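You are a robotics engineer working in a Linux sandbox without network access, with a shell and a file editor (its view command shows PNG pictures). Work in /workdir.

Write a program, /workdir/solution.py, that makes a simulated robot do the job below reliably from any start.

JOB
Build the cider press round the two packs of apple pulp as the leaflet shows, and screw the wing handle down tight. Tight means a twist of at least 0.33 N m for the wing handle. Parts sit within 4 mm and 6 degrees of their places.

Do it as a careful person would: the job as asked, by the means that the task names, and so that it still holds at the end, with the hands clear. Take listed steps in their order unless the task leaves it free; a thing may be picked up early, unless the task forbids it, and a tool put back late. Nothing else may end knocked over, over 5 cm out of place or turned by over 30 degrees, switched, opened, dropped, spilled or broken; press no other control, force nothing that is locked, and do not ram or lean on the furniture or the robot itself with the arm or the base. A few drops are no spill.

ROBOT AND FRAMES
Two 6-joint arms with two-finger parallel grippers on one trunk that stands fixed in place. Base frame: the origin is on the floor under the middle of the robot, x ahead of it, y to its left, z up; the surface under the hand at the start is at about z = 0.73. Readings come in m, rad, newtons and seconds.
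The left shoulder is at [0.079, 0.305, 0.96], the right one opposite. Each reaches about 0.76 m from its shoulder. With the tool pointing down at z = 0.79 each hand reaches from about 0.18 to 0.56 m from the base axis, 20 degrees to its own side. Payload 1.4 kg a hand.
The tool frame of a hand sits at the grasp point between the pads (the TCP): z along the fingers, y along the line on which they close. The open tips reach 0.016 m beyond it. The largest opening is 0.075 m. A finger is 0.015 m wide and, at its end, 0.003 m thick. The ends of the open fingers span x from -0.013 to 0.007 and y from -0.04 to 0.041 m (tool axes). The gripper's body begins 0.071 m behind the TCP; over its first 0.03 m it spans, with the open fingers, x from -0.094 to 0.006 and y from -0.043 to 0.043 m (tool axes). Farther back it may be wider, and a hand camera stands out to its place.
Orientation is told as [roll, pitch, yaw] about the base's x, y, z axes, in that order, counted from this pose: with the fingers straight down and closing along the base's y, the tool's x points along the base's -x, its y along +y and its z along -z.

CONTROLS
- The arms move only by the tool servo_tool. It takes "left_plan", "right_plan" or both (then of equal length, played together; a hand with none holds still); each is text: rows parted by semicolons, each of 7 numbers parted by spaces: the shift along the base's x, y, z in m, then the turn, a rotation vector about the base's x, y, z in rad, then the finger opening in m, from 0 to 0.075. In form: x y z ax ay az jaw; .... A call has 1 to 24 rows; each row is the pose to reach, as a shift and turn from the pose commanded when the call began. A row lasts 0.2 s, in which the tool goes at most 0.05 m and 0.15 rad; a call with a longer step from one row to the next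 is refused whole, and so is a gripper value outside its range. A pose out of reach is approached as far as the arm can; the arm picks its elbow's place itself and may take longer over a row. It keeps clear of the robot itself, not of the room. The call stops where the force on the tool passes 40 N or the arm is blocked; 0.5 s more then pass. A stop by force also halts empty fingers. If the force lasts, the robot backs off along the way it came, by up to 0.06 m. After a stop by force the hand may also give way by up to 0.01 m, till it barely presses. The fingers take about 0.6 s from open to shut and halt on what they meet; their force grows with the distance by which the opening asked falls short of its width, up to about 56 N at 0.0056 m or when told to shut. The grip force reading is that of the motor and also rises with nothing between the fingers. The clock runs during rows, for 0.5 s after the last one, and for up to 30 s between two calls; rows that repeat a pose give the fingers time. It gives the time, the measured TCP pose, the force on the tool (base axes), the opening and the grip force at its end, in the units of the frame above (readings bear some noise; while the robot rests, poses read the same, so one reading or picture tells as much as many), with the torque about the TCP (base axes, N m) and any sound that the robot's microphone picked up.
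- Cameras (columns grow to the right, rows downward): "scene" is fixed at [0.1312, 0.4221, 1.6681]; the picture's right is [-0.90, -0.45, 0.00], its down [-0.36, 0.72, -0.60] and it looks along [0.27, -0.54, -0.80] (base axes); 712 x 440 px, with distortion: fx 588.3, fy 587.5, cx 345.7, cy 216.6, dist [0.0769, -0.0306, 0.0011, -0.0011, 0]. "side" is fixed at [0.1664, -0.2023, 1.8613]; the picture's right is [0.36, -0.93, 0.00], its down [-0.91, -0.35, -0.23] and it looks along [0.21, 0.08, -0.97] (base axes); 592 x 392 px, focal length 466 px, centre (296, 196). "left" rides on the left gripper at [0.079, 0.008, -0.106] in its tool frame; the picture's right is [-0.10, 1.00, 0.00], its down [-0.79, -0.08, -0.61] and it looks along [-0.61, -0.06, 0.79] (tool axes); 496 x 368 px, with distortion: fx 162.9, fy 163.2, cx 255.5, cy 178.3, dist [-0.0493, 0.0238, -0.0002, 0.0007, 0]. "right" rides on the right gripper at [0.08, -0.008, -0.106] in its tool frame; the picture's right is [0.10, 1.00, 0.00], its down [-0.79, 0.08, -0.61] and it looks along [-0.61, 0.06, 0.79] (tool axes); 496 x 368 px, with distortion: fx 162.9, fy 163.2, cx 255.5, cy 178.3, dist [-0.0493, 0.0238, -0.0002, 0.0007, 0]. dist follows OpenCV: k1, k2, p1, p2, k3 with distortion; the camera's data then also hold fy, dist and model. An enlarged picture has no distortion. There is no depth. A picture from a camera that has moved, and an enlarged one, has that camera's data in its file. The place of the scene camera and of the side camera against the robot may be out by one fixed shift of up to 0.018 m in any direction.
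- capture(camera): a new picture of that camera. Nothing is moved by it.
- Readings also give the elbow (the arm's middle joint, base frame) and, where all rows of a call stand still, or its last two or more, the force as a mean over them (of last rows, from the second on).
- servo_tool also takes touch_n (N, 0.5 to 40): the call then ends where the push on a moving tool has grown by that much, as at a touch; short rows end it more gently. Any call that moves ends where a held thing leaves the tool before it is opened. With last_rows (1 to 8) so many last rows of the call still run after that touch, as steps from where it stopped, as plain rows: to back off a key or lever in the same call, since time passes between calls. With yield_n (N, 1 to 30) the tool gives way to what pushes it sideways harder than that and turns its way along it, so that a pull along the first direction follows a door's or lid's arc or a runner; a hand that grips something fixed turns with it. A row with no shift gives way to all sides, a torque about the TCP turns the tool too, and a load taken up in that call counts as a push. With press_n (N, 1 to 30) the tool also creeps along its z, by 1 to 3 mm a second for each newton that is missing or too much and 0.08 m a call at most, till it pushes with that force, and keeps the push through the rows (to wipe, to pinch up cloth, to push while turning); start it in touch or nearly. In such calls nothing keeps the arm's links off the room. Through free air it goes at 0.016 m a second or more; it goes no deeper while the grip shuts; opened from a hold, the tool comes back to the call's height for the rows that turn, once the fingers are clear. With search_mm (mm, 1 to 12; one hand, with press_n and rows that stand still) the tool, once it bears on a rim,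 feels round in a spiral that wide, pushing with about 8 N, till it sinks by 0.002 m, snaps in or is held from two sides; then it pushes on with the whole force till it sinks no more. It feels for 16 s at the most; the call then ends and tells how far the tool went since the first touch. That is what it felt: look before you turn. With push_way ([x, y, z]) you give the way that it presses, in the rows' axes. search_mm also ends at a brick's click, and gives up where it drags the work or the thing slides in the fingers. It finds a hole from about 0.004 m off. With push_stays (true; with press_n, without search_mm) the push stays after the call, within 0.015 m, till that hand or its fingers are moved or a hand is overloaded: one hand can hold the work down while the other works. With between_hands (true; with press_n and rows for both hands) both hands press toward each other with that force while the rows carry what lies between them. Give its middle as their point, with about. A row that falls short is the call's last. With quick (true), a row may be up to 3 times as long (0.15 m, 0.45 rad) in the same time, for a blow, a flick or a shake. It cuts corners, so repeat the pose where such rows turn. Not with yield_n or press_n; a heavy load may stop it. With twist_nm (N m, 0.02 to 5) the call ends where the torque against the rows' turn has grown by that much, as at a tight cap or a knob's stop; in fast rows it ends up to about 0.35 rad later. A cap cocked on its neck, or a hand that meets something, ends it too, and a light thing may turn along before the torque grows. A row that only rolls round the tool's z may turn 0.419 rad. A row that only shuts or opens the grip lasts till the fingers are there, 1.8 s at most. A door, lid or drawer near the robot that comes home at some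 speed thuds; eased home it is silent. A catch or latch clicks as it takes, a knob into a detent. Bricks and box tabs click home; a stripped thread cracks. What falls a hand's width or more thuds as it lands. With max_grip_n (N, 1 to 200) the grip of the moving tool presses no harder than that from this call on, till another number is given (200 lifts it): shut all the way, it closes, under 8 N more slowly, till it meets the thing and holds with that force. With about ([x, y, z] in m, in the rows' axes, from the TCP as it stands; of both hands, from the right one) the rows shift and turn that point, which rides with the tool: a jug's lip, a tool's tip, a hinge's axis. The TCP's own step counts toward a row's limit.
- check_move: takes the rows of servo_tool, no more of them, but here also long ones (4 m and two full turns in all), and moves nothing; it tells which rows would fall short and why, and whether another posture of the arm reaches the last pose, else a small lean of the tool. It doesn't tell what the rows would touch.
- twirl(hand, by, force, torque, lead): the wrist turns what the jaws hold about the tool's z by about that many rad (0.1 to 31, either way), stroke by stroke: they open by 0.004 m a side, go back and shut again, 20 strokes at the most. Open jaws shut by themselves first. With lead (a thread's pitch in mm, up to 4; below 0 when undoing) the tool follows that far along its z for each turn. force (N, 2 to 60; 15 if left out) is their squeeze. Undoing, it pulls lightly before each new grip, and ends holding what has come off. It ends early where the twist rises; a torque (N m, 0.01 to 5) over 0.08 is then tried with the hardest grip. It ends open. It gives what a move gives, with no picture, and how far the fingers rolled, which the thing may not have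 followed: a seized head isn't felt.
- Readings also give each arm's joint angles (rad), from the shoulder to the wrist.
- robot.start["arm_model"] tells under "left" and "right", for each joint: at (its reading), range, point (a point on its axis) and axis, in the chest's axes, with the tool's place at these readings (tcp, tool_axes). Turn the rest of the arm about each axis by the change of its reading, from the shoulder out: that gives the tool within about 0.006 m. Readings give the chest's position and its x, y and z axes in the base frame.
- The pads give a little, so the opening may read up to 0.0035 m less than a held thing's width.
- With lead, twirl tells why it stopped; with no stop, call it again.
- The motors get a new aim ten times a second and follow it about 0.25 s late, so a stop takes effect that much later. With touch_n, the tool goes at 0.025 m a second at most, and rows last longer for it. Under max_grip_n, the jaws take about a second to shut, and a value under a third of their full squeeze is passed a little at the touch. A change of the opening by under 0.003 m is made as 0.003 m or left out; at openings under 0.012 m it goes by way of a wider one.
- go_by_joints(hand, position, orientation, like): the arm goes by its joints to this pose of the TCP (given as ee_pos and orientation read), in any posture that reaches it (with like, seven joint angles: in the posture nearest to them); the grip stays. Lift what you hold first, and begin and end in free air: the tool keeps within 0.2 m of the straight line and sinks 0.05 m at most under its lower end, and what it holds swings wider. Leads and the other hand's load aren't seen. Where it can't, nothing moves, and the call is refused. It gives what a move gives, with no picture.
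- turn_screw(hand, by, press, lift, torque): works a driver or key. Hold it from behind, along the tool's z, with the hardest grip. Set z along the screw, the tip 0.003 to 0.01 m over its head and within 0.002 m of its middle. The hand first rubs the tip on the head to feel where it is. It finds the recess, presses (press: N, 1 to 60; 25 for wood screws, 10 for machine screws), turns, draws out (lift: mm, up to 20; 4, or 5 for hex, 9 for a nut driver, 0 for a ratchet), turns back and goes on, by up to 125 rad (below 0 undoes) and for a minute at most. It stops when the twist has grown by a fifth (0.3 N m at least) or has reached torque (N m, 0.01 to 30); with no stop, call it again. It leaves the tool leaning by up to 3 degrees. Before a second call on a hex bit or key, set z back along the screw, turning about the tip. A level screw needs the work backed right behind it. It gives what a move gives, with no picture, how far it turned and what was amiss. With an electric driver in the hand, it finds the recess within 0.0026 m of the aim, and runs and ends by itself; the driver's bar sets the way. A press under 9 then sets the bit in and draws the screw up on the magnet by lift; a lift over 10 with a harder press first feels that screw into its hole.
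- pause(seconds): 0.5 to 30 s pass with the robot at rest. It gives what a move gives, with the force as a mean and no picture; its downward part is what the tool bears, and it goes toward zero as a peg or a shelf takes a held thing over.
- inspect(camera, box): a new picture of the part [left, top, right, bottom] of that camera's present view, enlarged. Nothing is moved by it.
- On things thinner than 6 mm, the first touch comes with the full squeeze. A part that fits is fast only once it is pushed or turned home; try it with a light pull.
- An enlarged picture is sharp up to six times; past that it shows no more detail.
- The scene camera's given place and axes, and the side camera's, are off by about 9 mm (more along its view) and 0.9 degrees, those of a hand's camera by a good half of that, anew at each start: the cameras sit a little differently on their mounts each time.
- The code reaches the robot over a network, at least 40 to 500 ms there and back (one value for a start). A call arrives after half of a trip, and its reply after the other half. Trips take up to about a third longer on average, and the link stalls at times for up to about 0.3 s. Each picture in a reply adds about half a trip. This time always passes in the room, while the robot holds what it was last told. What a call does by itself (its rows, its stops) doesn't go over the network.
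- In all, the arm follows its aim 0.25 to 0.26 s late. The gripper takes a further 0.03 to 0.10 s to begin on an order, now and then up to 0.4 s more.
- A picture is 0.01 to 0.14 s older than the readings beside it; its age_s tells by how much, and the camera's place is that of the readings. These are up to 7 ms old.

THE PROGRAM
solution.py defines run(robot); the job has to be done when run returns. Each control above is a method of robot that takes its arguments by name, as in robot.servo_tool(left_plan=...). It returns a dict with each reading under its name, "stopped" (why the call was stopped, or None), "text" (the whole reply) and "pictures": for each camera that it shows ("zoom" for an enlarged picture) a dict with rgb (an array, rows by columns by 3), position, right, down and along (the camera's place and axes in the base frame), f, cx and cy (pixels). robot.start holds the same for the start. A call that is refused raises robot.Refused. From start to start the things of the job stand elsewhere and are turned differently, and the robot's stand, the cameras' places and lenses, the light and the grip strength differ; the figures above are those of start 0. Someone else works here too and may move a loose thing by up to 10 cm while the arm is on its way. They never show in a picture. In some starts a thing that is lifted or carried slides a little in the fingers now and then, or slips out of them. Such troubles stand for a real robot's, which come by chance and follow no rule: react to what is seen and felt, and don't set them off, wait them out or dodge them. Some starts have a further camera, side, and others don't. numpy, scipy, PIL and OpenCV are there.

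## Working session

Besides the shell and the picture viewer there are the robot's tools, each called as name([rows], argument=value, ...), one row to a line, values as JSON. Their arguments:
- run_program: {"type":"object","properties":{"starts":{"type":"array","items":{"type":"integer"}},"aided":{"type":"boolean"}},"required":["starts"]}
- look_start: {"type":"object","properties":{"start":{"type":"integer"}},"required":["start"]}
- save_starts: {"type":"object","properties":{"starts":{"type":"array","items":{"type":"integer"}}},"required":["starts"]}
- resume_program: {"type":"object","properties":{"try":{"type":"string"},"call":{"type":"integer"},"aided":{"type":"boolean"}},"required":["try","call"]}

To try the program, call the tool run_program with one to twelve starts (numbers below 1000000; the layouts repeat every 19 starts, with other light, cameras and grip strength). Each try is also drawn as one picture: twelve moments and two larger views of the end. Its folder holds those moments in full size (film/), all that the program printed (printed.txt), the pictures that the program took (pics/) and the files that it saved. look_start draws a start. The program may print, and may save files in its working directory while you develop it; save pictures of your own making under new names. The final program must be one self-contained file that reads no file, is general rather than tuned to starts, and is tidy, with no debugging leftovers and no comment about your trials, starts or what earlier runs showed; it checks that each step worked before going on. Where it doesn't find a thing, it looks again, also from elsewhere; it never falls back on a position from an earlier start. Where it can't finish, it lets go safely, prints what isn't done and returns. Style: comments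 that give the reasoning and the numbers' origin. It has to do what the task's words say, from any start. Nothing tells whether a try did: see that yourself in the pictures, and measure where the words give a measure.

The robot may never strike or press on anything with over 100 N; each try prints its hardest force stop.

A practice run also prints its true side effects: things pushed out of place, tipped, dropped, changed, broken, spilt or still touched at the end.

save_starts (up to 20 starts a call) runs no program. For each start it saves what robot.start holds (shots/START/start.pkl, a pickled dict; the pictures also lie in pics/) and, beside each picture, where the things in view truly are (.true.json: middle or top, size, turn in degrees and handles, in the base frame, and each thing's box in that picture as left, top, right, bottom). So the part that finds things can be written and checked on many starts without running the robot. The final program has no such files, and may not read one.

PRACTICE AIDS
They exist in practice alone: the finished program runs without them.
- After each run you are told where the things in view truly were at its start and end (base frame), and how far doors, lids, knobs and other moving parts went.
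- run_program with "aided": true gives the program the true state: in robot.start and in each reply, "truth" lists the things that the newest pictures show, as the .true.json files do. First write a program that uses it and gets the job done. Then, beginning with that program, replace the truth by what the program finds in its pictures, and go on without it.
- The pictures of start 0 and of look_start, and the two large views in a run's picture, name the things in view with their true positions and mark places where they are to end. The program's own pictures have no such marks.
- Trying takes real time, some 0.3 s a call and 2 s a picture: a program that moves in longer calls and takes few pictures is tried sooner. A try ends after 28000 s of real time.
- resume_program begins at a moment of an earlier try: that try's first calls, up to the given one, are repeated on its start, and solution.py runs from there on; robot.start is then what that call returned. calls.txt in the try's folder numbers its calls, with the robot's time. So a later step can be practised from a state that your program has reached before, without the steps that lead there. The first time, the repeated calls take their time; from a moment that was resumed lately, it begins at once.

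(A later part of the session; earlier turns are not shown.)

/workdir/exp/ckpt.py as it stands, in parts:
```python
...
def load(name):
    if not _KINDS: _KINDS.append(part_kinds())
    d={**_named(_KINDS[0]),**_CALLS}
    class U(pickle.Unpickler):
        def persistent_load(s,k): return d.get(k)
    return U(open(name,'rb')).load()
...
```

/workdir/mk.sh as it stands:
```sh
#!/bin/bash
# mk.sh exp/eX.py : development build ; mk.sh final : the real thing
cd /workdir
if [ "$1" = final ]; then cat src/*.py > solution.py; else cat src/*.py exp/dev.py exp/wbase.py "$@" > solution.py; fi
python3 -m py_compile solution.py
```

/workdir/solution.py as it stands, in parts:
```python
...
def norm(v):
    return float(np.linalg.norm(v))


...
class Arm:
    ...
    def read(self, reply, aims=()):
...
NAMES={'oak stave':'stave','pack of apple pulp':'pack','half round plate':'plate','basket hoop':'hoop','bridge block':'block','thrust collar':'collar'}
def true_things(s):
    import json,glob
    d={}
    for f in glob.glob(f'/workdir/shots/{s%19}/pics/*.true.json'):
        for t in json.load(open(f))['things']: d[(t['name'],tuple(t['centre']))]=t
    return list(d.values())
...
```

```bash
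cd /workdir; cat replay.py | head -60; ls runs/06[0-3]*/rec.pkl runs/05[5-8]*/rec.pkl 2>/dev/null | wc -l; ls -la runs/062_start99 | head -20
```

```text
"""replay.py RUN : run the present solution.py (dev build) against the recorded replies of a run, in /tmp/replay_startS"""
import sys,os,glob,pickle,cv2,numpy as np
d=glob.glob(f'/workdir/runs/{sys.argv[1]}*')[0]; R=[]; f=open(d+'/rec.pkl','rb')
while True:
    try: R.append(pickle.load(f))
    except EOFError: break
def dec(r):
    r=dict(r); r['pictures']={c:{**p,'rgb':cv2.imdecode(p['rgb'],1)} for c,p in r['pictures'].items()}; return r
class Refused(Exception): pass
class Robot:
    Refused=Refused
    def __init__(s): s.start=dec(R[0][2]); s.n=0
    def __getattr__(s,name):
        def f(**k):
            s.n+=1
            assert s.n<len(R) and R[s.n][0]==name,('diverged',s.n,name)
            return dec(R[s.n][2])
        return f
w='/tmp/replay_start'+d.split('start')[-1]; os.makedirs(w,exist_ok=True); os.chdir(w); os.system('rm -rf ov')
g={'__name__':'solution'}; exec(compile(open('/workdir/solution.py').read(),'solution.py','exec'),g); g['run'](Robot())
12
total 35368
drwxr-xr-x   3 agent agent    4096 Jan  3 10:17 .
drwxr-xr-x 170 agent agent    4096 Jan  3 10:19 ..
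-rw-r--r--   1 agent agent   24573 Jan  1  1970 calls.txt
-rw-r--r--   1 agent agent 1886779 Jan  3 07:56 ck1066.pkl
-rw-r--r--   1 agent agent 1885612 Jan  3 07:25 ck128.pkl
-rw-r--r--   1 agent agent 1885935 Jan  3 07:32 ck304.pkl
-rw-r--r--   1 agent agent 1885948 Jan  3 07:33 ck341.pkl
-rw-r--r--   1 agent agent 1886195 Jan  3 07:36 ck443.pkl
-rw-r--r--   1 agent agent 1886208 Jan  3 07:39 ck513.pkl
-rw-r--r--   1 agent agent 1886221 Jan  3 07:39 ck546.pkl
-rw-r--r--   1 agent agent 1885515 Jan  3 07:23 ck57.pkl
-rw-r--r--   1 agent agent 1886234 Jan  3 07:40 ck583.pkl
-rw-r--r--   1 agent agent 1886247 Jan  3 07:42 ck620.pkl
-rw-r--r--   1 agent agent 1886259 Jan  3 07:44 ck696.pkl
-rw-r--r--   1 agent agent 1886269 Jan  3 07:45 ck732.pkl
-rw-r--r--   1 agent agent 1886279 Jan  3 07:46 ck764.pkl
-rw-r--r--   1 agent agent 1886269 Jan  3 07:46 ck795.pkl
-rw-r--r--   1 agent agent 1886301 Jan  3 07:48 ck833.pkl
-rw-r--r--   1 agent agent 1886311 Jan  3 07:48 ck860.pkl
```

run_program(starts=[108,200,201,202,203,204,205,206,207,208,209,210], aided=true)

```text
start 108: the program ran to its end; ended at 74 s after 54 calls; force stops 0; side effects: none; picture: runs/066_start108/film.png
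truly, at the start (base frame, m): press pan middle [0.502, 0.196, 0.838], turned -92.0 degrees; oak stave middle [0.63, 0.54, 0.796], turned -89.0 degrees; oak stave middle [0.631, 0.45, 0.796], turned -89.0 degrees; oak stave middle [0.575, 0.539, 0.796], turned -89.0 degrees; oak stave middle [0.576, 0.449, 0.796], turned -89.0 degrees; oak stave middle [0.52, 0.538, 0.796], turned -89.0 degrees; oak stave middle [0.521, 0.448, 0.796], turned -89.0 degrees; oak stave middle [0.465, 0.537, 0.796], turned -89.0 degrees; oak stave middle [0.466, 0.447, 0.796], turned -89.0 degrees; pack of apple pulp middle [0.392, 0.55, 0.786], turned 93.0 degrees; half round plate middle [0.468, -0.033, 0.757], turned -89.0 degrees; pack of apple pulp middle [0.406, 0.435, 0.786], turned -89.0 degrees; half round plate middle [0.442, -0.201, 0.757], turned 162.0 degrees; basket hoop middle [0.582, -0.058, 0.759], turned -89.0 degrees; bridge block middle [0.6, -0.171, 0.751], turned -89.0 degrees; thrust collar middle [0.388, -0.113, 0.746], turned -164.0 degrees
truly, at the end (base frame, m): press pan middle [0.502, 0.196, 0.838], turned -92.0 degrees; oak stave middle [0.63, 0.54, 0.796], turned -89.0 degrees; oak stave middle [0.631, 0.45, 0.796], turned -89.0 degrees; oak stave middle [0.575, 0.539, 0.796], turned -89.0 degrees; oak stave middle [0.576, 0.449, 0.796], turned -89.0 degrees; oak stave middle [0.52, 0.538, 0.796], turned -89.0 degrees; oak stave middle [0.521, 0.448, 0.796], turned -89.0 degrees; oak stave middle [0.465, 0.537, 0.796], turned -89.0 degrees; oak stave middle [0.466, 0.447, 0.796], turned -89.0 degrees; pack of apple pulp middle [0.392, 0.55, 0.786], turned 93.0 degrees; half round plate middle [0.468, -0.033, 0.757], turned -89.0 degrees; pack of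 apple pulp middle [0.406, 0.435, 0.786], turned -89.0 degrees; half round plate middle [0.442, -0.201, 0.757], turned 162.0 degrees; basket hoop middle [0.582, -0.058, 0.759], turned -89.0 degrees; bridge block middle [0.6, -0.171, 0.751], turned -89.0 degrees; thrust collar middle [0.388, -0.113, 0.746], turned -164.0 degrees
54 [('rack', [0.51, 0.499]), ('board', [0.512, -0.084])]

start 200: the program ran to its end; ended at 149 s after 69 calls; force stops 0; side effects: none; picture: runs/066_start200/film.png
truly, at the start (base frame, m): press pan middle [0.534, -0.251, 0.838], turned -89.0 degrees; oak stave middle [0.624, 0.149, 0.796], turned -89.0 degrees; oak stave middle [0.625, 0.059, 0.796], turned -89.0 degrees; oak stave middle [0.569, 0.149, 0.796], turned -89.0 degrees; oak stave middle [0.57, 0.059, 0.796], turned -89.0 degrees; oak stave middle [0.514, 0.148, 0.796], turned -89.0 degrees; oak stave middle [0.515, 0.058, 0.796], turned -89.0 degrees; oak stave middle [0.459, 0.148, 0.796], turned -89.0 degrees; oak stave middle [0.46, 0.058, 0.796], turned -89.0 degrees; pack of apple pulp middle [0.386, 0.176, 0.786], turned 121.0 degrees; half round plate middle [0.435, -0.444, 0.757], turned -88.0 degrees; pack of apple pulp middle [0.392, -0.022, 0.785], turned 57.0 degrees; half round plate middle [0.425, -0.597, 0.757], turned -91.0 degrees; basket hoop middle [0.55, -0.466, 0.759], turned -88.0 degrees; bridge block middle [0.571, -0.578, 0.751], turned -88.0 degrees; thrust collar middle [0.341, -0.579, 0.746], turned 110.0 degrees
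truly, at the end (base frame, m): press pan middle [0.534, -0.251, 0.838], turned -89.0 degrees; oak stave middle [0.624, 0.149, 0.796], turned -89.0 degrees; oak stave middle [0.625, 0.059, 0.796], turned -89.0 degrees; oak stave middle [0.569, 0.149, 0.796], turned -89.0 degrees; oak stave middle [0.57, 0.059, 0.796], turned -89.0 degrees; oak stave middle [0.514, 0.148, 0.796], turned -89.0 degrees; oak stave middle [0.515, 0.058, 0.796], turned -89.0 degrees; oak stave middle [0.459, 0.148, 0.796], turned -89.0 degrees; oak stave middle [0.46, 0.058, 0.796], turned -89.0 degrees; pack of apple pulp middle [0.386, 0.176, 0.786], turned 121.0 degrees; half round plate middle [0.435, -0.444, 0.757], turned -88.0 degrees; pack of apple pulp middle [0.392, -0.022, 0.785], turned 57.0 degrees; half round plate middle [0.425, -0.597, 0.757], turned -91.0 degrees; basket hoop middle [0.55, -0.466, 0.759], turned -88.0 degrees; bridge block middle [0.571, -0.578, 0.751], turned -88.0 degrees; thrust collar middle [0.341, -0.579, 0.746], turned 110.0 degrees
69 [('rack', [0.506, 0.098]), ('board', [0.478, -0.505])]

start 201: the program ran to its end; ended at 89 s after 55 calls; force stops 0; side effects: none; picture: runs/066_start201/film.png
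truly, at the start (base frame, m): press pan middle [0.532, -0.026, 0.838], turned -82.0 degrees; oak stave middle [0.623, 0.345, 0.796], turned -87.0 degrees; oak stave middle [0.626, 0.255, 0.796], turned -87.0 degrees; oak stave middle [0.568, 0.343, 0.796], turned -87.0 degrees; oak stave middle [0.572, 0.253, 0.796], turned -87.0 degrees; oak stave middle [0.513, 0.34, 0.796], turned -87.0 degrees; oak stave middle [0.517, 0.25, 0.796], turned -87.0 degrees; oak stave middle [0.458, 0.338, 0.796], turned -87.0 degrees; oak stave middle [0.462, 0.248, 0.796], turned -87.0 degrees; pack of apple pulp middle [0.367, 0.344, 0.786], turned 176.0 degrees; half round plate middle [0.461, -0.224, 0.757], turned -91.0 degrees; pack of apple pulp middle [0.38, 0.192, 0.786], turned -15.0 degrees; half round plate middle [0.46, -0.336, 0.757], turned -91.0 degrees; basket hoop middle [0.575, -0.252, 0.759], turned -91.0 degrees; bridge block middle [0.59, -0.365, 0.751], turned -91.0 degrees; thrust collar middle [0.397, -0.4, 0.744], turned -81.0 degrees
truly, at the end (base frame, m): press pan middle [0.532, -0.026, 0.838], turned -82.0 degrees; oak stave middle [0.623, 0.345, 0.796], turned -87.0 degrees; oak stave middle [0.626, 0.255, 0.796], turned -87.0 degrees; oak stave middle [0.568, 0.343, 0.796], turned -87.0 degrees; oak stave middle [0.572, 0.253, 0.796], turned -87.0 degrees; oak stave middle [0.513, 0.34, 0.796], turned -87.0 degrees; oak stave middle [0.517, 0.25, 0.796], turned -87.0 degrees; oak stave middle [0.458, 0.338, 0.796], turned -87.0 degrees; oak stave middle [0.462, 0.248, 0.796], turned -87.0 degrees; pack of apple pulp middle [0.367, 0.344, 0.786], turned 176.0 degrees; half round plate middle [0.461, -0.224, 0.757], turned -91.0 degrees;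 pack of apple pulp middle [0.38, 0.192, 0.786], turned -15.0 degrees; half round plate middle [0.46, -0.336, 0.757], turned -91.0 degrees; basket hoop middle [0.575, -0.252, 0.759], turned -91.0 degrees; bridge block middle [0.59, -0.365, 0.751], turned -91.0 degrees; thrust collar middle [0.397, -0.4, 0.744], turned -81.0 degrees
55 [('rack', [0.509, 0.294]), ('board', [0.506, -0.283])]

start 202: the program ran to its end; ended at 92 s after 58 calls; force stops 0; side effects: none; picture: runs/066_start202/film.png
truly, at the start (base frame, m): press pan middle [0.443, 0.144, 0.838], turned -90.0 degrees; oak stave middle [0.563, 0.474, 0.796], turned -91.0 degrees; oak stave middle [0.561, 0.384, 0.796], turned -91.0 degrees; oak stave middle [0.508, 0.474, 0.796], turned -91.0 degrees; oak stave middle [0.506, 0.384, 0.796], turned -91.0 degrees; oak stave middle [0.453, 0.475, 0.796], turned -91.0 degrees; oak stave middle [0.451, 0.385, 0.796], turned -91.0 degrees; oak stave middle [0.398, 0.476, 0.796], turned -91.0 degrees; oak stave middle [0.396, 0.386, 0.796], turned -91.0 degrees; pack of apple pulp middle [0.321, 0.492, 0.786], turned 88.0 degrees; half round plate middle [0.401, -0.083, 0.757], turned -91.0 degrees; pack of apple pulp middle [0.305, 0.322, 0.786], turned 134.0 degrees; half round plate middle [0.399, -0.195, 0.757], turned -91.0 degrees; basket hoop middle [0.514, -0.111, 0.759], turned -91.0 degrees; bridge block middle [0.529, -0.225, 0.751], turned -91.0 degrees; thrust collar middle [0.318, -0.128, 0.746], turned 92.0 degrees
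truly, at the end (base frame, m): press pan middle [0.443, 0.144, 0.838], turned -90.0 degrees; oak stave middle [0.563, 0.474, 0.796], turned -91.0 degrees; oak stave middle [0.561, 0.384, 0.796], turned -91.0 degrees; oak stave middle [0.508, 0.474, 0.796], turned -91.0 degrees; oak stave middle [0.506, 0.384, 0.796], turned -91.0 degrees; oak stave middle [0.453, 0.475, 0.796], turned -91.0 degrees; oak stave middle [0.451, 0.385, 0.796], turned -91.0 degrees; oak stave middle [0.398, 0.476, 0.796], turned -91.0 degrees; oak stave middle [0.396, 0.386, 0.796], turned -91.0 degrees; pack of apple pulp middle [0.321, 0.492, 0.786], turned 88.0 degrees; half round plate middle [0.401, -0.083, 0.757], turned -91.0 degrees; pack of apple pulp middle [0.305, 0.322, 0.786], turned 134.0 degrees; half round plate middle [0.399, -0.195, 0.757], turned -91.0 degrees; basket hoop middle [0.514, -0.111, 0.759], turned -91.0 degrees; bridge block middle [0.529, -0.225, 0.751], turned -91.0 degrees; thrust collar middle [0.318, -0.128, 0.746], turned 92.0 degrees
58 [('rack', [0.446, 0.428]), ('board', [0.443, -0.144])]

start 203: the program ran to its end; ended at 79 s after 55 calls; force stops 0; side effects: none; picture: runs/066_start203/film.png
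truly, at the start (base frame, m): press pan middle [0.502, 0.196, 0.838], turned -92.0 degrees; oak stave middle [0.63, 0.54, 0.796], turned -89.0 degrees; oak stave middle [0.631, 0.45, 0.796], turned -89.0 degrees; oak stave middle [0.575, 0.539, 0.796], turned -89.0 degrees; oak stave middle [0.576, 0.449, 0.796], turned -89.0 degrees; oak stave middle [0.52, 0.538, 0.796], turned -89.0 degrees; oak stave middle [0.521, 0.448, 0.796], turned -89.0 degrees; oak stave middle [0.465, 0.537, 0.796], turned -89.0 degrees; oak stave middle [0.466, 0.447, 0.796], turned -89.0 degrees; pack of apple pulp middle [0.392, 0.55, 0.786], turned 93.0 degrees; half round plate middle [0.468, -0.033, 0.757], turned -89.0 degrees; pack of apple pulp middle [0.406, 0.435, 0.786], turned -89.0 degrees; half round plate middle [0.442, -0.201, 0.757], turned 162.0 degrees; basket hoop middle [0.582, -0.058, 0.759], turned -89.0 degrees; bridge block middle [0.6, -0.171, 0.751], turned -89.0 degrees; thrust collar middle [0.388, -0.113, 0.746], turned -164.0 degrees
truly, at the end (base frame, m): press pan middle [0.502, 0.196, 0.838], turned -92.0 degrees; oak stave middle [0.63, 0.54, 0.796], turned -89.0 degrees; oak stave middle [0.631, 0.45, 0.796], turned -89.0 degrees; oak stave middle [0.575, 0.539, 0.796], turned -89.0 degrees; oak stave middle [0.576, 0.449, 0.796], turned -89.0 degrees; oak stave middle [0.52, 0.538, 0.796], turned -89.0 degrees; oak stave middle [0.521, 0.448, 0.796], turned -89.0 degrees; oak stave middle [0.465, 0.537, 0.796], turned -89.0 degrees; oak stave middle [0.466, 0.447, 0.796], turned -89.0 degrees; pack of apple pulp middle [0.392, 0.55, 0.786], turned 93.0 degrees; half round plate middle [0.468, -0.033, 0.757], turned -89.0 degrees; pack of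 apple pulp middle [0.406, 0.435, 0.786], turned -89.0 degrees; half round plate middle [0.442, -0.201, 0.757], turned 162.0 degrees; basket hoop middle [0.582, -0.058, 0.759], turned -89.0 degrees; bridge block middle [0.6, -0.171, 0.751], turned -89.0 degrees; thrust collar middle [0.388, -0.113, 0.746], turned -164.0 degrees
55 [('rack', [0.509, 0.499]), ('board', [0.511, -0.084])]

start 204: the program ran to its end; ended at 93 s after 58 calls; force stops 0; side effects: none; picture: runs/066_start204/film.png
truly, at the start (base frame, m): press pan middle [0.474, 0.018, 0.838], turned -86.0 degrees; oak stave middle [0.615, 0.325, 0.796], turned -90.0 degrees; oak stave middle [0.615, 0.235, 0.796], turned -90.0 degrees; oak stave middle [0.56, 0.325, 0.796], turned -90.0 degrees; oak stave middle [0.56, 0.235, 0.796], turned -90.0 degrees; oak stave middle [0.505, 0.325, 0.796], turned -90.0 degrees; oak stave middle [0.505, 0.235, 0.796], turned -90.0 degrees; oak stave middle [0.45, 0.325, 0.796], turned -90.0 degrees; oak stave middle [0.45, 0.235, 0.796], turned -90.0 degrees; pack of apple pulp middle [0.368, 0.392, 0.786], turned -51.0 degrees; half round plate middle [0.436, -0.233, 0.757], turned -89.0 degrees; pack of apple pulp middle [0.359, 0.22, 0.786], turned -146.0 degrees; half round plate middle [0.439, -0.345, 0.757], turned -89.0 degrees; basket hoop middle [0.551, -0.256, 0.759], turned -89.0 degrees; bridge block middle [0.57, -0.369, 0.751], turned -89.0 degrees; thrust collar middle [0.343, -0.376, 0.746], turned -117.0 degrees
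truly, at the end (base frame, m): press pan middle [0.474, 0.018, 0.838], turned -86.0 degrees; oak stave middle [0.615, 0.325, 0.796], turned -90.0 degrees; oak stave middle [0.615, 0.235, 0.796], turned -90.0 degrees; oak stave middle [0.56, 0.325, 0.796], turned -90.0 degrees; oak stave middle [0.56, 0.235, 0.796], turned -90.0 degrees; oak stave middle [0.505, 0.325, 0.796], turned -90.0 degrees; oak stave middle [0.505, 0.235, 0.796], turned -90.0 degrees; oak stave middle [0.45, 0.325, 0.796], turned -90.0 degrees; oak stave middle [0.45, 0.235, 0.796], turned -90.0 degrees; pack of apple pulp middle [0.368, 0.392, 0.786], turned -51.0 degrees; half round plate middle [0.436, -0.233, 0.757], turned -89.0 degrees; pack of apple pulp middle [0.359, 0.22, 0.786], turned -146.0 degrees; half round plate middle [0.439, -0.345, 0.757], turned -89.0 degrees; basket hoop middle [0.551, -0.256, 0.759], turned -89.0 degrees; bridge block middle [0.57, -0.369, 0.751], turned -89.0 degrees; thrust collar middle [0.343, -0.376, 0.746], turned -117.0 degrees
58 [('rack', [0.5, 0.277]), ('board', [0.483, -0.291])]

start 205: the program ran to its end; ended at 82 s after 57 calls; force stops 0; side effects: none; picture: runs/066_start205/film.png
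truly, at the start (base frame, m): press pan middle [0.427, 0.149, 0.838], turned -89.0 degrees; oak stave middle [0.515, 0.475, 0.796], turned -90.0 degrees; oak stave middle [0.515, 0.385, 0.796], turned -90.0 degrees; oak stave middle [0.46, 0.475, 0.796], turned -90.0 degrees; oak stave middle [0.46, 0.385, 0.796], turned -90.0 degrees; oak stave middle [0.405, 0.475, 0.796], turned -90.0 degrees; oak stave middle [0.405, 0.385, 0.796], turned -90.0 degrees; oak stave middle [0.35, 0.475, 0.796], turned -90.0 degrees; oak stave middle [0.35, 0.385, 0.796], turned -90.0 degrees; pack of apple pulp middle [0.289, 0.541, 0.786], turned 72.0 degrees; half round plate middle [0.356, -0.09, 0.757], turned -89.0 degrees; pack of apple pulp middle [0.253, 0.424, 0.786], turned 137.0 degrees; half round plate middle [0.359, -0.202, 0.757], turned -89.0 degrees; basket hoop middle [0.471, -0.113, 0.759], turned -89.0 degrees; bridge block middle [0.49, -0.226, 0.751], turned -89.0 degrees; thrust collar middle [0.288, -0.222, 0.746], turned -89.0 degrees
truly, at the end (base frame, m): press pan middle [0.427, 0.149, 0.838], turned -89.0 degrees; oak stave middle [0.515, 0.475, 0.796], turned -90.0 degrees; oak stave middle [0.515, 0.385, 0.796], turned -90.0 degrees; oak stave middle [0.46, 0.475, 0.796], turned -90.0 degrees; oak stave middle [0.46, 0.385, 0.796], turned -90.0 degrees; oak stave middle [0.405, 0.475, 0.796], turned -90.0 degrees; oak stave middle [0.405, 0.385, 0.796], turned -90.0 degrees; oak stave middle [0.35, 0.475, 0.796], turned -90.0 degrees; oak stave middle [0.35, 0.385, 0.796], turned -90.0 degrees; pack of apple pulp middle [0.289, 0.541, 0.786], turned 72.0 degrees; half round plate middle [0.356, -0.09, 0.757], turned -89.0 degrees; pack of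 apple pulp middle [0.253, 0.424, 0.786], turned 137.0 degrees; half round plate middle [0.359, -0.202, 0.757], turned -89.0 degrees; basket hoop middle [0.471, -0.113, 0.759], turned -89.0 degrees; bridge block middle [0.49, -0.226, 0.751], turned -89.0 degrees; thrust collar middle [0.288, -0.222, 0.746], turned -89.0 degrees
57 [('rack', [0.401, 0.43]), ('board', [0.404, -0.146])]

start 206: the program ran to its end; ended at 106 s after 55 calls; force stops 0; side effects: none; picture: runs/066_start206/film.png
truly, at the start (base frame, m): press pan middle [0.48, 0.177, 0.838], turned -93.0 degrees; oak stave middle [0.561, 0.532, 0.796], turned -86.0 degrees; oak stave middle [0.567, 0.442, 0.796], turned -86.0 degrees; oak stave middle [0.506, 0.528, 0.796], turned -86.0 degrees; oak stave middle [0.512, 0.439, 0.796], turned -86.0 degrees; oak stave middle [0.451, 0.525, 0.796], turned -86.0 degrees; oak stave middle [0.457, 0.435, 0.796], turned -86.0 degrees; oak stave middle [0.396, 0.521, 0.796], turned -86.0 degrees; oak stave middle [0.402, 0.431, 0.796], turned -86.0 degrees; pack of apple pulp middle [0.306, 0.553, 0.786], turned 172.0 degrees; half round plate middle [0.405, -0.045, 0.757], turned -86.0 degrees; pack of apple pulp middle [0.31, 0.398, 0.786], turned 114.0 degrees; half round plate middle [0.413, -0.157, 0.757], turned -86.0 degrees; basket hoop middle [0.52, -0.063, 0.759], turned -86.0 degrees; bridge block middle [0.545, -0.174, 0.751], turned -86.0 degrees; thrust collar middle [0.343, -0.181, 0.746], turned -86.0 degrees
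truly, at the end (base frame, m): press pan middle [0.48, 0.177, 0.838], turned -93.0 degrees; oak stave middle [0.561, 0.532, 0.796], turned -86.0 degrees; oak stave middle [0.567, 0.442, 0.796], turned -86.0 degrees; oak stave middle [0.506, 0.528, 0.796], turned -86.0 degrees; oak stave middle [0.512, 0.439, 0.796], turned -86.0 degrees; oak stave middle [0.451, 0.525, 0.796], turned -86.0 degrees; oak stave middle [0.457, 0.435, 0.796], turned -86.0 degrees; oak stave middle [0.396, 0.521, 0.796], turned -86.0 degrees; oak stave middle [0.402, 0.431, 0.796], turned -86.0 degrees; pack of apple pulp middle [0.306, 0.553, 0.786], turned 172.0 degrees; half round plate middle [0.405, -0.045, 0.757], turned -86.0 degrees; pack of apple pulp middle [0.31, 0.398, 0.786], turned 114.0 degrees; half round plate middle [0.413, -0.157, 0.757], turned -86.0 degrees; basket hoop middle [0.52, -0.063, 0.759], turned -86.0 degrees; bridge block middle [0.545, -0.174, 0.751], turned -86.0 degrees; thrust collar middle [0.343, -0.181, 0.746], turned -86.0 degrees
55 [('rack', [0.45, 0.477]), ('board', [0.457, -0.102])]

start 207: the program ran to its end; ended at 84 s after 54 calls; force stops 0; side effects: none; picture: runs/066_start207/film.png
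truly, at the start (base frame, m): press pan middle [0.453, -0.068, 0.838], turned -80.0 degrees; oak stave middle [0.562, 0.293, 0.796], turned -87.0 degrees; oak stave middle [0.567, 0.203, 0.796], turned -87.0 degrees; oak stave middle [0.508, 0.29, 0.796], turned -87.0 degrees; oak stave middle [0.512, 0.2, 0.796], turned -87.0 degrees; oak stave middle [0.453, 0.287, 0.796], turned -87.0 degrees; oak stave middle [0.457, 0.197, 0.796], turned -87.0 degrees; oak stave middle [0.398, 0.284, 0.796], turned -87.0 degrees; oak stave middle [0.402, 0.194, 0.796], turned -87.0 degrees; pack of apple pulp middle [0.302, 0.324, 0.786], turned -44.0 degrees; half round plate middle [0.394, -0.301, 0.757], turned -87.0 degrees; pack of apple pulp middle [0.342, 0.18, 0.786], turned -87.0 degrees; half round plate middle [0.399, -0.413, 0.757], turned -87.0 degrees; basket hoop middle [0.526, -0.302, 0.759], turned 87.0 degrees; bridge block middle [0.531, -0.434, 0.751], turned -87.0 degrees; thrust collar middle [0.305, -0.424, 0.746], turned 126.0 degrees
truly, at the end (base frame, m): press pan middle [0.453, -0.068, 0.838], turned -80.0 degrees; oak stave middle [0.562, 0.293, 0.796], turned -87.0 degrees; oak stave middle [0.567, 0.203, 0.796], turned -87.0 degrees; oak stave middle [0.508, 0.29, 0.796], turned -87.0 degrees; oak stave middle [0.512, 0.2, 0.796], turned -87.0 degrees; oak stave middle [0.453, 0.287, 0.796], turned -87.0 degrees; oak stave middle [0.457, 0.197, 0.796], turned -87.0 degrees; oak stave middle [0.398, 0.284, 0.796], turned -87.0 degrees; oak stave middle [0.402, 0.194, 0.796], turned -87.0 degrees; pack of apple pulp middle [0.302, 0.324, 0.786], turned -44.0 degrees; half round plate middle [0.394, -0.301, 0.757], turned -87.0 degrees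; pack of apple pulp middle [0.342, 0.18, 0.786], turned -87.0 degrees; half round plate middle [0.399, -0.413, 0.757], turned -87.0 degrees; basket hoop middle [0.526, -0.302, 0.759], turned 87.0 degrees; bridge block middle [0.531, -0.434, 0.751], turned -87.0 degrees; thrust collar middle [0.305, -0.424, 0.746], turned 126.0 degrees
54 [('rack', [0.447, 0.247]), ('board', [0.44, -0.351])]

start 208: the program ran to its end; ended at 102 s after 58 calls; force stops 0; side effects: none; picture: runs/066_start208/film.png
truly, at the start (base frame, m): press pan middle [0.529, 0.067, 0.838], turned -89.0 degrees; oak stave middle [0.606, 0.441, 0.796], turned -85.0 degrees; oak stave middle [0.614, 0.351, 0.796], turned -85.0 degrees; oak stave middle [0.552, 0.436, 0.796], turned -85.0 degrees; oak stave middle [0.559, 0.346, 0.796], turned -85.0 degrees; oak stave middle [0.497, 0.431, 0.796], turned -85.0 degrees; oak stave middle [0.505, 0.341, 0.796], turned -85.0 degrees; oak stave middle [0.442, 0.426, 0.796], turned -85.0 degrees; oak stave middle [0.45, 0.337, 0.796], turned -85.0 degrees; pack of apple pulp middle [0.39, 0.553, 0.75], turned 177.0 degrees; half round plate middle [0.459, -0.146, 0.757], turned -90.0 degrees; pack of apple pulp middle [0.37, 0.305, 0.786], turned 45.0 degrees; half round plate middle [0.371, -0.169, 0.757], turned -12.0 degrees; basket hoop middle [0.583, -0.157, 0.759], turned 2.0 degrees; bridge block middle [0.589, -0.285, 0.751], turned -90.0 degrees; thrust collar middle [0.455, -0.257, 0.746], turned 68.0 degrees
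truly, at the end (base frame, m): press pan middle [0.529, 0.067, 0.838], turned -89.0 degrees; oak stave middle [0.606, 0.441, 0.796], turned -85.0 degrees; oak stave middle [0.614, 0.351, 0.796], turned -85.0 degrees; oak stave middle [0.552, 0.436, 0.796], turned -85.0 degrees; oak stave middle [0.559, 0.346, 0.796], turned -85.0 degrees; oak stave middle [0.497, 0.431, 0.796], turned -85.0 degrees; oak stave middle [0.505, 0.341, 0.796], turned -85.0 degrees; oak stave middle [0.442, 0.426, 0.796], turned -85.0 degrees; oak stave middle [0.45, 0.337, 0.796], turned -85.0 degrees; pack of apple pulp middle [0.39, 0.553, 0.75], turned 177.0 degrees; half round plate middle [0.459, -0.146, 0.757], turned -90.0 degrees; pack of apple pulp middle [0.37, 0.305, 0.786], turned 45.0 degrees; half round plate middle [0.371, -0.169, 0.757], turned -12.0 degrees; basket hoop middle [0.583, -0.157, 0.759], turned 2.0 degrees; bridge block middle [0.589, -0.285, 0.751], turned -90.0 degrees; thrust collar middle [0.455, -0.257, 0.746], turned 68.0 degrees
58 [('rack', [0.489, 0.392]), ('board', [0.499, -0.197])]

start 209: the program ran to its end; ended at 109 s after 60 calls; force stops 0; side effects: none; picture: runs/066_start209/film.png
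truly, at the start (base frame, m): press pan middle [0.519, -0.228, 0.838], turned -84.0 degrees; oak stave middle [0.621, 0.116, 0.796], turned -93.0 degrees; oak stave middle [0.616, 0.026, 0.796], turned -93.0 degrees; oak stave middle [0.566, 0.118, 0.796], turned -93.0 degrees; oak stave middle [0.561, 0.029, 0.796], turned -93.0 degrees; oak stave middle [0.511, 0.121, 0.796], turned -93.0 degrees; oak stave middle [0.506, 0.031, 0.796], turned -93.0 degrees; oak stave middle [0.456, 0.124, 0.796], turned -93.0 degrees; oak stave middle [0.451, 0.034, 0.796], turned -93.0 degrees; pack of apple pulp middle [0.314, 0.134, 0.751], turned 141.0 degrees; half round plate middle [0.463, -0.452, 0.757], turned -90.0 degrees; pack of apple pulp middle [0.309, -0.078, 0.75], turned 132.0 degrees; half round plate middle [0.463, -0.564, 0.757], turned -90.0 degrees; basket hoop middle [0.576, -0.478, 0.759], turned -90.0 degrees; bridge block middle [0.593, -0.591, 0.751], turned -90.0 degrees; thrust collar middle [0.351, -0.62, 0.743], turned -43.0 degrees
truly, at the end (base frame, m): press pan middle [0.519, -0.228, 0.838], turned -84.0 degrees; oak stave middle [0.621, 0.116, 0.796], turned -93.0 degrees; oak stave middle [0.616, 0.026, 0.796], turned -93.0 degrees; oak stave middle [0.566, 0.118, 0.796], turned -93.0 degrees; oak stave middle [0.561, 0.029, 0.796], turned -93.0 degrees; oak stave middle [0.511, 0.121, 0.796], turned -93.0 degrees; oak stave middle [0.506, 0.031, 0.796], turned -93.0 degrees; oak stave middle [0.456, 0.124, 0.796], turned -93.0 degrees; oak stave middle [0.451, 0.034, 0.796], turned -93.0 degrees; pack of apple pulp middle [0.314, 0.134, 0.751], turned 141.0 degrees; half round plate middle [0.463, -0.452, 0.757], turned -90.0 degrees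; pack of apple pulp middle [0.309, -0.078, 0.75], turned 132.0 degrees; half round plate middle [0.463, -0.564, 0.757], turned -90.0 degrees; basket hoop middle [0.576, -0.478, 0.759], turned -90.0 degrees; bridge block middle [0.593, -0.591, 0.751], turned -90.0 degrees; thrust collar middle [0.351, -0.62, 0.743], turned -43.0 degrees
60 [('rack', [0.502, 0.079]), ('board', [0.504, -0.507])]

start 210: the program ran to its end; ended at 132 s after 63 calls; force stops 0; side effects: none; picture: runs/066_start210/film.png
truly, at the start (base frame, m): press pan middle [0.422, -0.007, 0.838], turned -80.0 degrees; oak stave middle [0.565, 0.328, 0.796], turned -91.0 degrees; oak stave middle [0.564, 0.238, 0.796], turned -91.0 degrees; oak stave middle [0.51, 0.328, 0.796], turned -91.0 degrees; oak stave middle [0.509, 0.238, 0.796], turned -91.0 degrees; oak stave middle [0.455, 0.329, 0.796], turned -91.0 degrees; oak stave middle [0.454, 0.239, 0.796], turned -91.0 degrees; oak stave middle [0.4, 0.329, 0.796], turned -91.0 degrees; oak stave middle [0.399, 0.239, 0.796], turned -91.0 degrees; pack of apple pulp middle [0.327, 0.394, 0.786], turned 158.0 degrees; half round plate middle [0.398, -0.256, 0.757], turned -87.0 degrees; pack of apple pulp middle [0.324, 0.204, 0.786], turned 127.0 degrees; half round plate middle [0.405, -0.368, 0.757], turned -87.0 degrees; basket hoop middle [0.513, -0.275, 0.759], turned -87.0 degrees; bridge block middle [0.537, -0.387, 0.751], turned -87.0 degrees; thrust collar middle [0.297, -0.377, 0.745], turned -26.0 degrees
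truly, at the end (base frame, m): press pan middle [0.422, -0.007, 0.838], turned -80.0 degrees; oak stave middle [0.565, 0.328, 0.796], turned -91.0 degrees; oak stave middle [0.564, 0.238, 0.796], turned -91.0 degrees; oak stave middle [0.51, 0.328, 0.796], turned -91.0 degrees; oak stave middle [0.509, 0.238, 0.796], turned -91.0 degrees; oak stave middle [0.455, 0.329, 0.796], turned -91.0 degrees; oak stave middle [0.454, 0.239, 0.796], turned -91.0 degrees; oak stave middle [0.4, 0.329, 0.796], turned -91.0 degrees; oak stave middle [0.399, 0.239, 0.796], turned -91.0 degrees; pack of apple pulp middle [0.327, 0.394, 0.786], turned 158.0 degrees; half round plate middle [0.398, -0.256, 0.757], turned -87.0 degrees; pack of apple pulp middle [0.324, 0.204, 0.786], turned 127.0 degrees; half round plate middle [0.405, -0.368, 0.757], turned -87.0 degrees; basket hoop middle [0.513, -0.275, 0.759], turned -87.0 degrees; bridge block middle [0.537, -0.387, 0.751], turned -87.0 degrees; thrust collar middle [0.297, -0.377, 0.745], turned -26.0 degrees
63 [('rack', [0.448, 0.284]), ('board', [0.445, -0.311])]
```

```bash
cd /workdir; head -12 /tmp/d94c.py; cat > /tmp/sc66.py <<'EOF'
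import os,glob
os.makedirs('/tmp/w_start0',exist_ok=True); os.chdir('/tmp/w_start0')
exec(compile(open('/workdir/solution.py').read(),'solution.py','exec'))
class R: n=0
REC=R()
for d in sorted(glob.glob('/workdir/runs/066_*')):
    s=int(d.split('start')[-1]); w,steps=load(glob.glob(d+'/ck*.pkl')[0]); worst={}
    for t in true_things(s):
        if t['name'] in NAMES:
            n=NAMES[t['name']]; e=min(norm((x.middle-t['centre'])[:2]) for x in w.cell.things if x.name==n)
            worst[n]=max(worst.get(n,0),round(1000*e))
    print(s,worst)
EOF
timeout 300 python3 /tmp/sc66.py 2>&1 | tail -15
```

```text
exec(open('/workdir/devlib.py').read())
import time,re
def desc(c):
    T=c.T@c.grip; return '%s e%d o%d d%d c%.1f'%(np.round(T[:2,3],2),math.asin(min(1,-T[2,2]))/DEG,(c.opening-c.width)*1000,c.drop*1000,c.cost)
for run in sys.argv[1:]:
    for f in sorted(glob.glob('/workdir/runs/%s/ck*.pkl'%run),key=lambda f:int(re.findall(r'ck(\d+)',f)[0])):
        w,steps=load(f); c=w.cell
        if steps and steps[0][0].name=='stave' and len(steps[0])==8: break
    for t in c.things:
        if not hasattr(t,"seat"): t.seat=leaflet_steps()[0][0] if t.fitted else None
    old=[round(yaw_of(s.local)/DEG) for s in steps[0]]; seats=stave_order(c,leaflet_steps()[1]); print(run,old,'>',[round(yaw_of(s.local)/DEG) for s in seats])
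    # play it through with exact moves
108 {'stave': 9, 'pack': 8, 'plate': 5, 'hoop': 5, 'block': 5, 'collar': 6}
200 {'stave': 6, 'pack': 7, 'plate': 9, 'hoop': 8, 'block': 9, 'collar': 9}
201 {'stave': 2, 'pack': 2, 'plate': 2, 'hoop': 3, 'block': 3, 'collar': 2}
202 {'stave': 3, 'pack': 2, 'plate': 4, 'hoop': 5, 'block': 4, 'collar': 4}
203 {'stave': 10, 'pack': 8, 'plate': 6, 'hoop': 5, 'block': 6, 'collar': 6}
204 {'stave': 3, 'pack': 3, 'plate': 3, 'hoop': 4, 'block': 4, 'collar': 4}
205 {'stave': 1, 'pack': 1, 'plate': 2, 'hoop': 2, 'block': 2, 'collar': 2}
206 {'stave': 3, 'pack': 3, 'plate': 5, 'hoop': 5, 'block': 5, 'collar': 5}
207 {'stave': 6, 'pack': 6, 'plate': 4, 'hoop': 4, 'block': 3, 'collar': 3}
208 {'stave': 10, 'pack': 9, 'plate': 8, 'hoop': 8, 'block': 7, 'collar': 8}
209 {'stave': 3, 'pack': 4, 'plate': 4, 'hoop': 3, 'block': 4, 'collar': 5}
210 {'stave': 1, 'pack': 2, 'plate': 3, 'hoop': 3, 'block': 3, 'collar': 3}
```

```bash
cd /workdir; ./mk.sh final; cp solution.py /tmp/final_067.py; rm -rf /tmp/src_067; cp -r src /tmp/src_067; md5sum solution.py; awk 'length>140' solution.py | wc -l; grep -n -i "open(\|pickle\|truth\|log(\|start [0-9]\|debug" solution.py | head; grep -n "print(" solution.py
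```

```text
e7a91e64af06b719c5f09f7dd94952d4  solution.py
0
427:    c = np.log(cv2.GaussianBlur(rgb.astype(np.float32), (0, 0), 0.7) + 60) * 1.35
3412:        print("The press is built and the wing handle is tight.")
3415:        print(f"Stopped: {trouble}. The leaflet's steps that are not done: " + ", ".join(seats[0].name for seats in steps))
3417:        print("Perhaps a little beyond 4 mm or 6 degrees from its place: " + ", ".join(doubtful))
```

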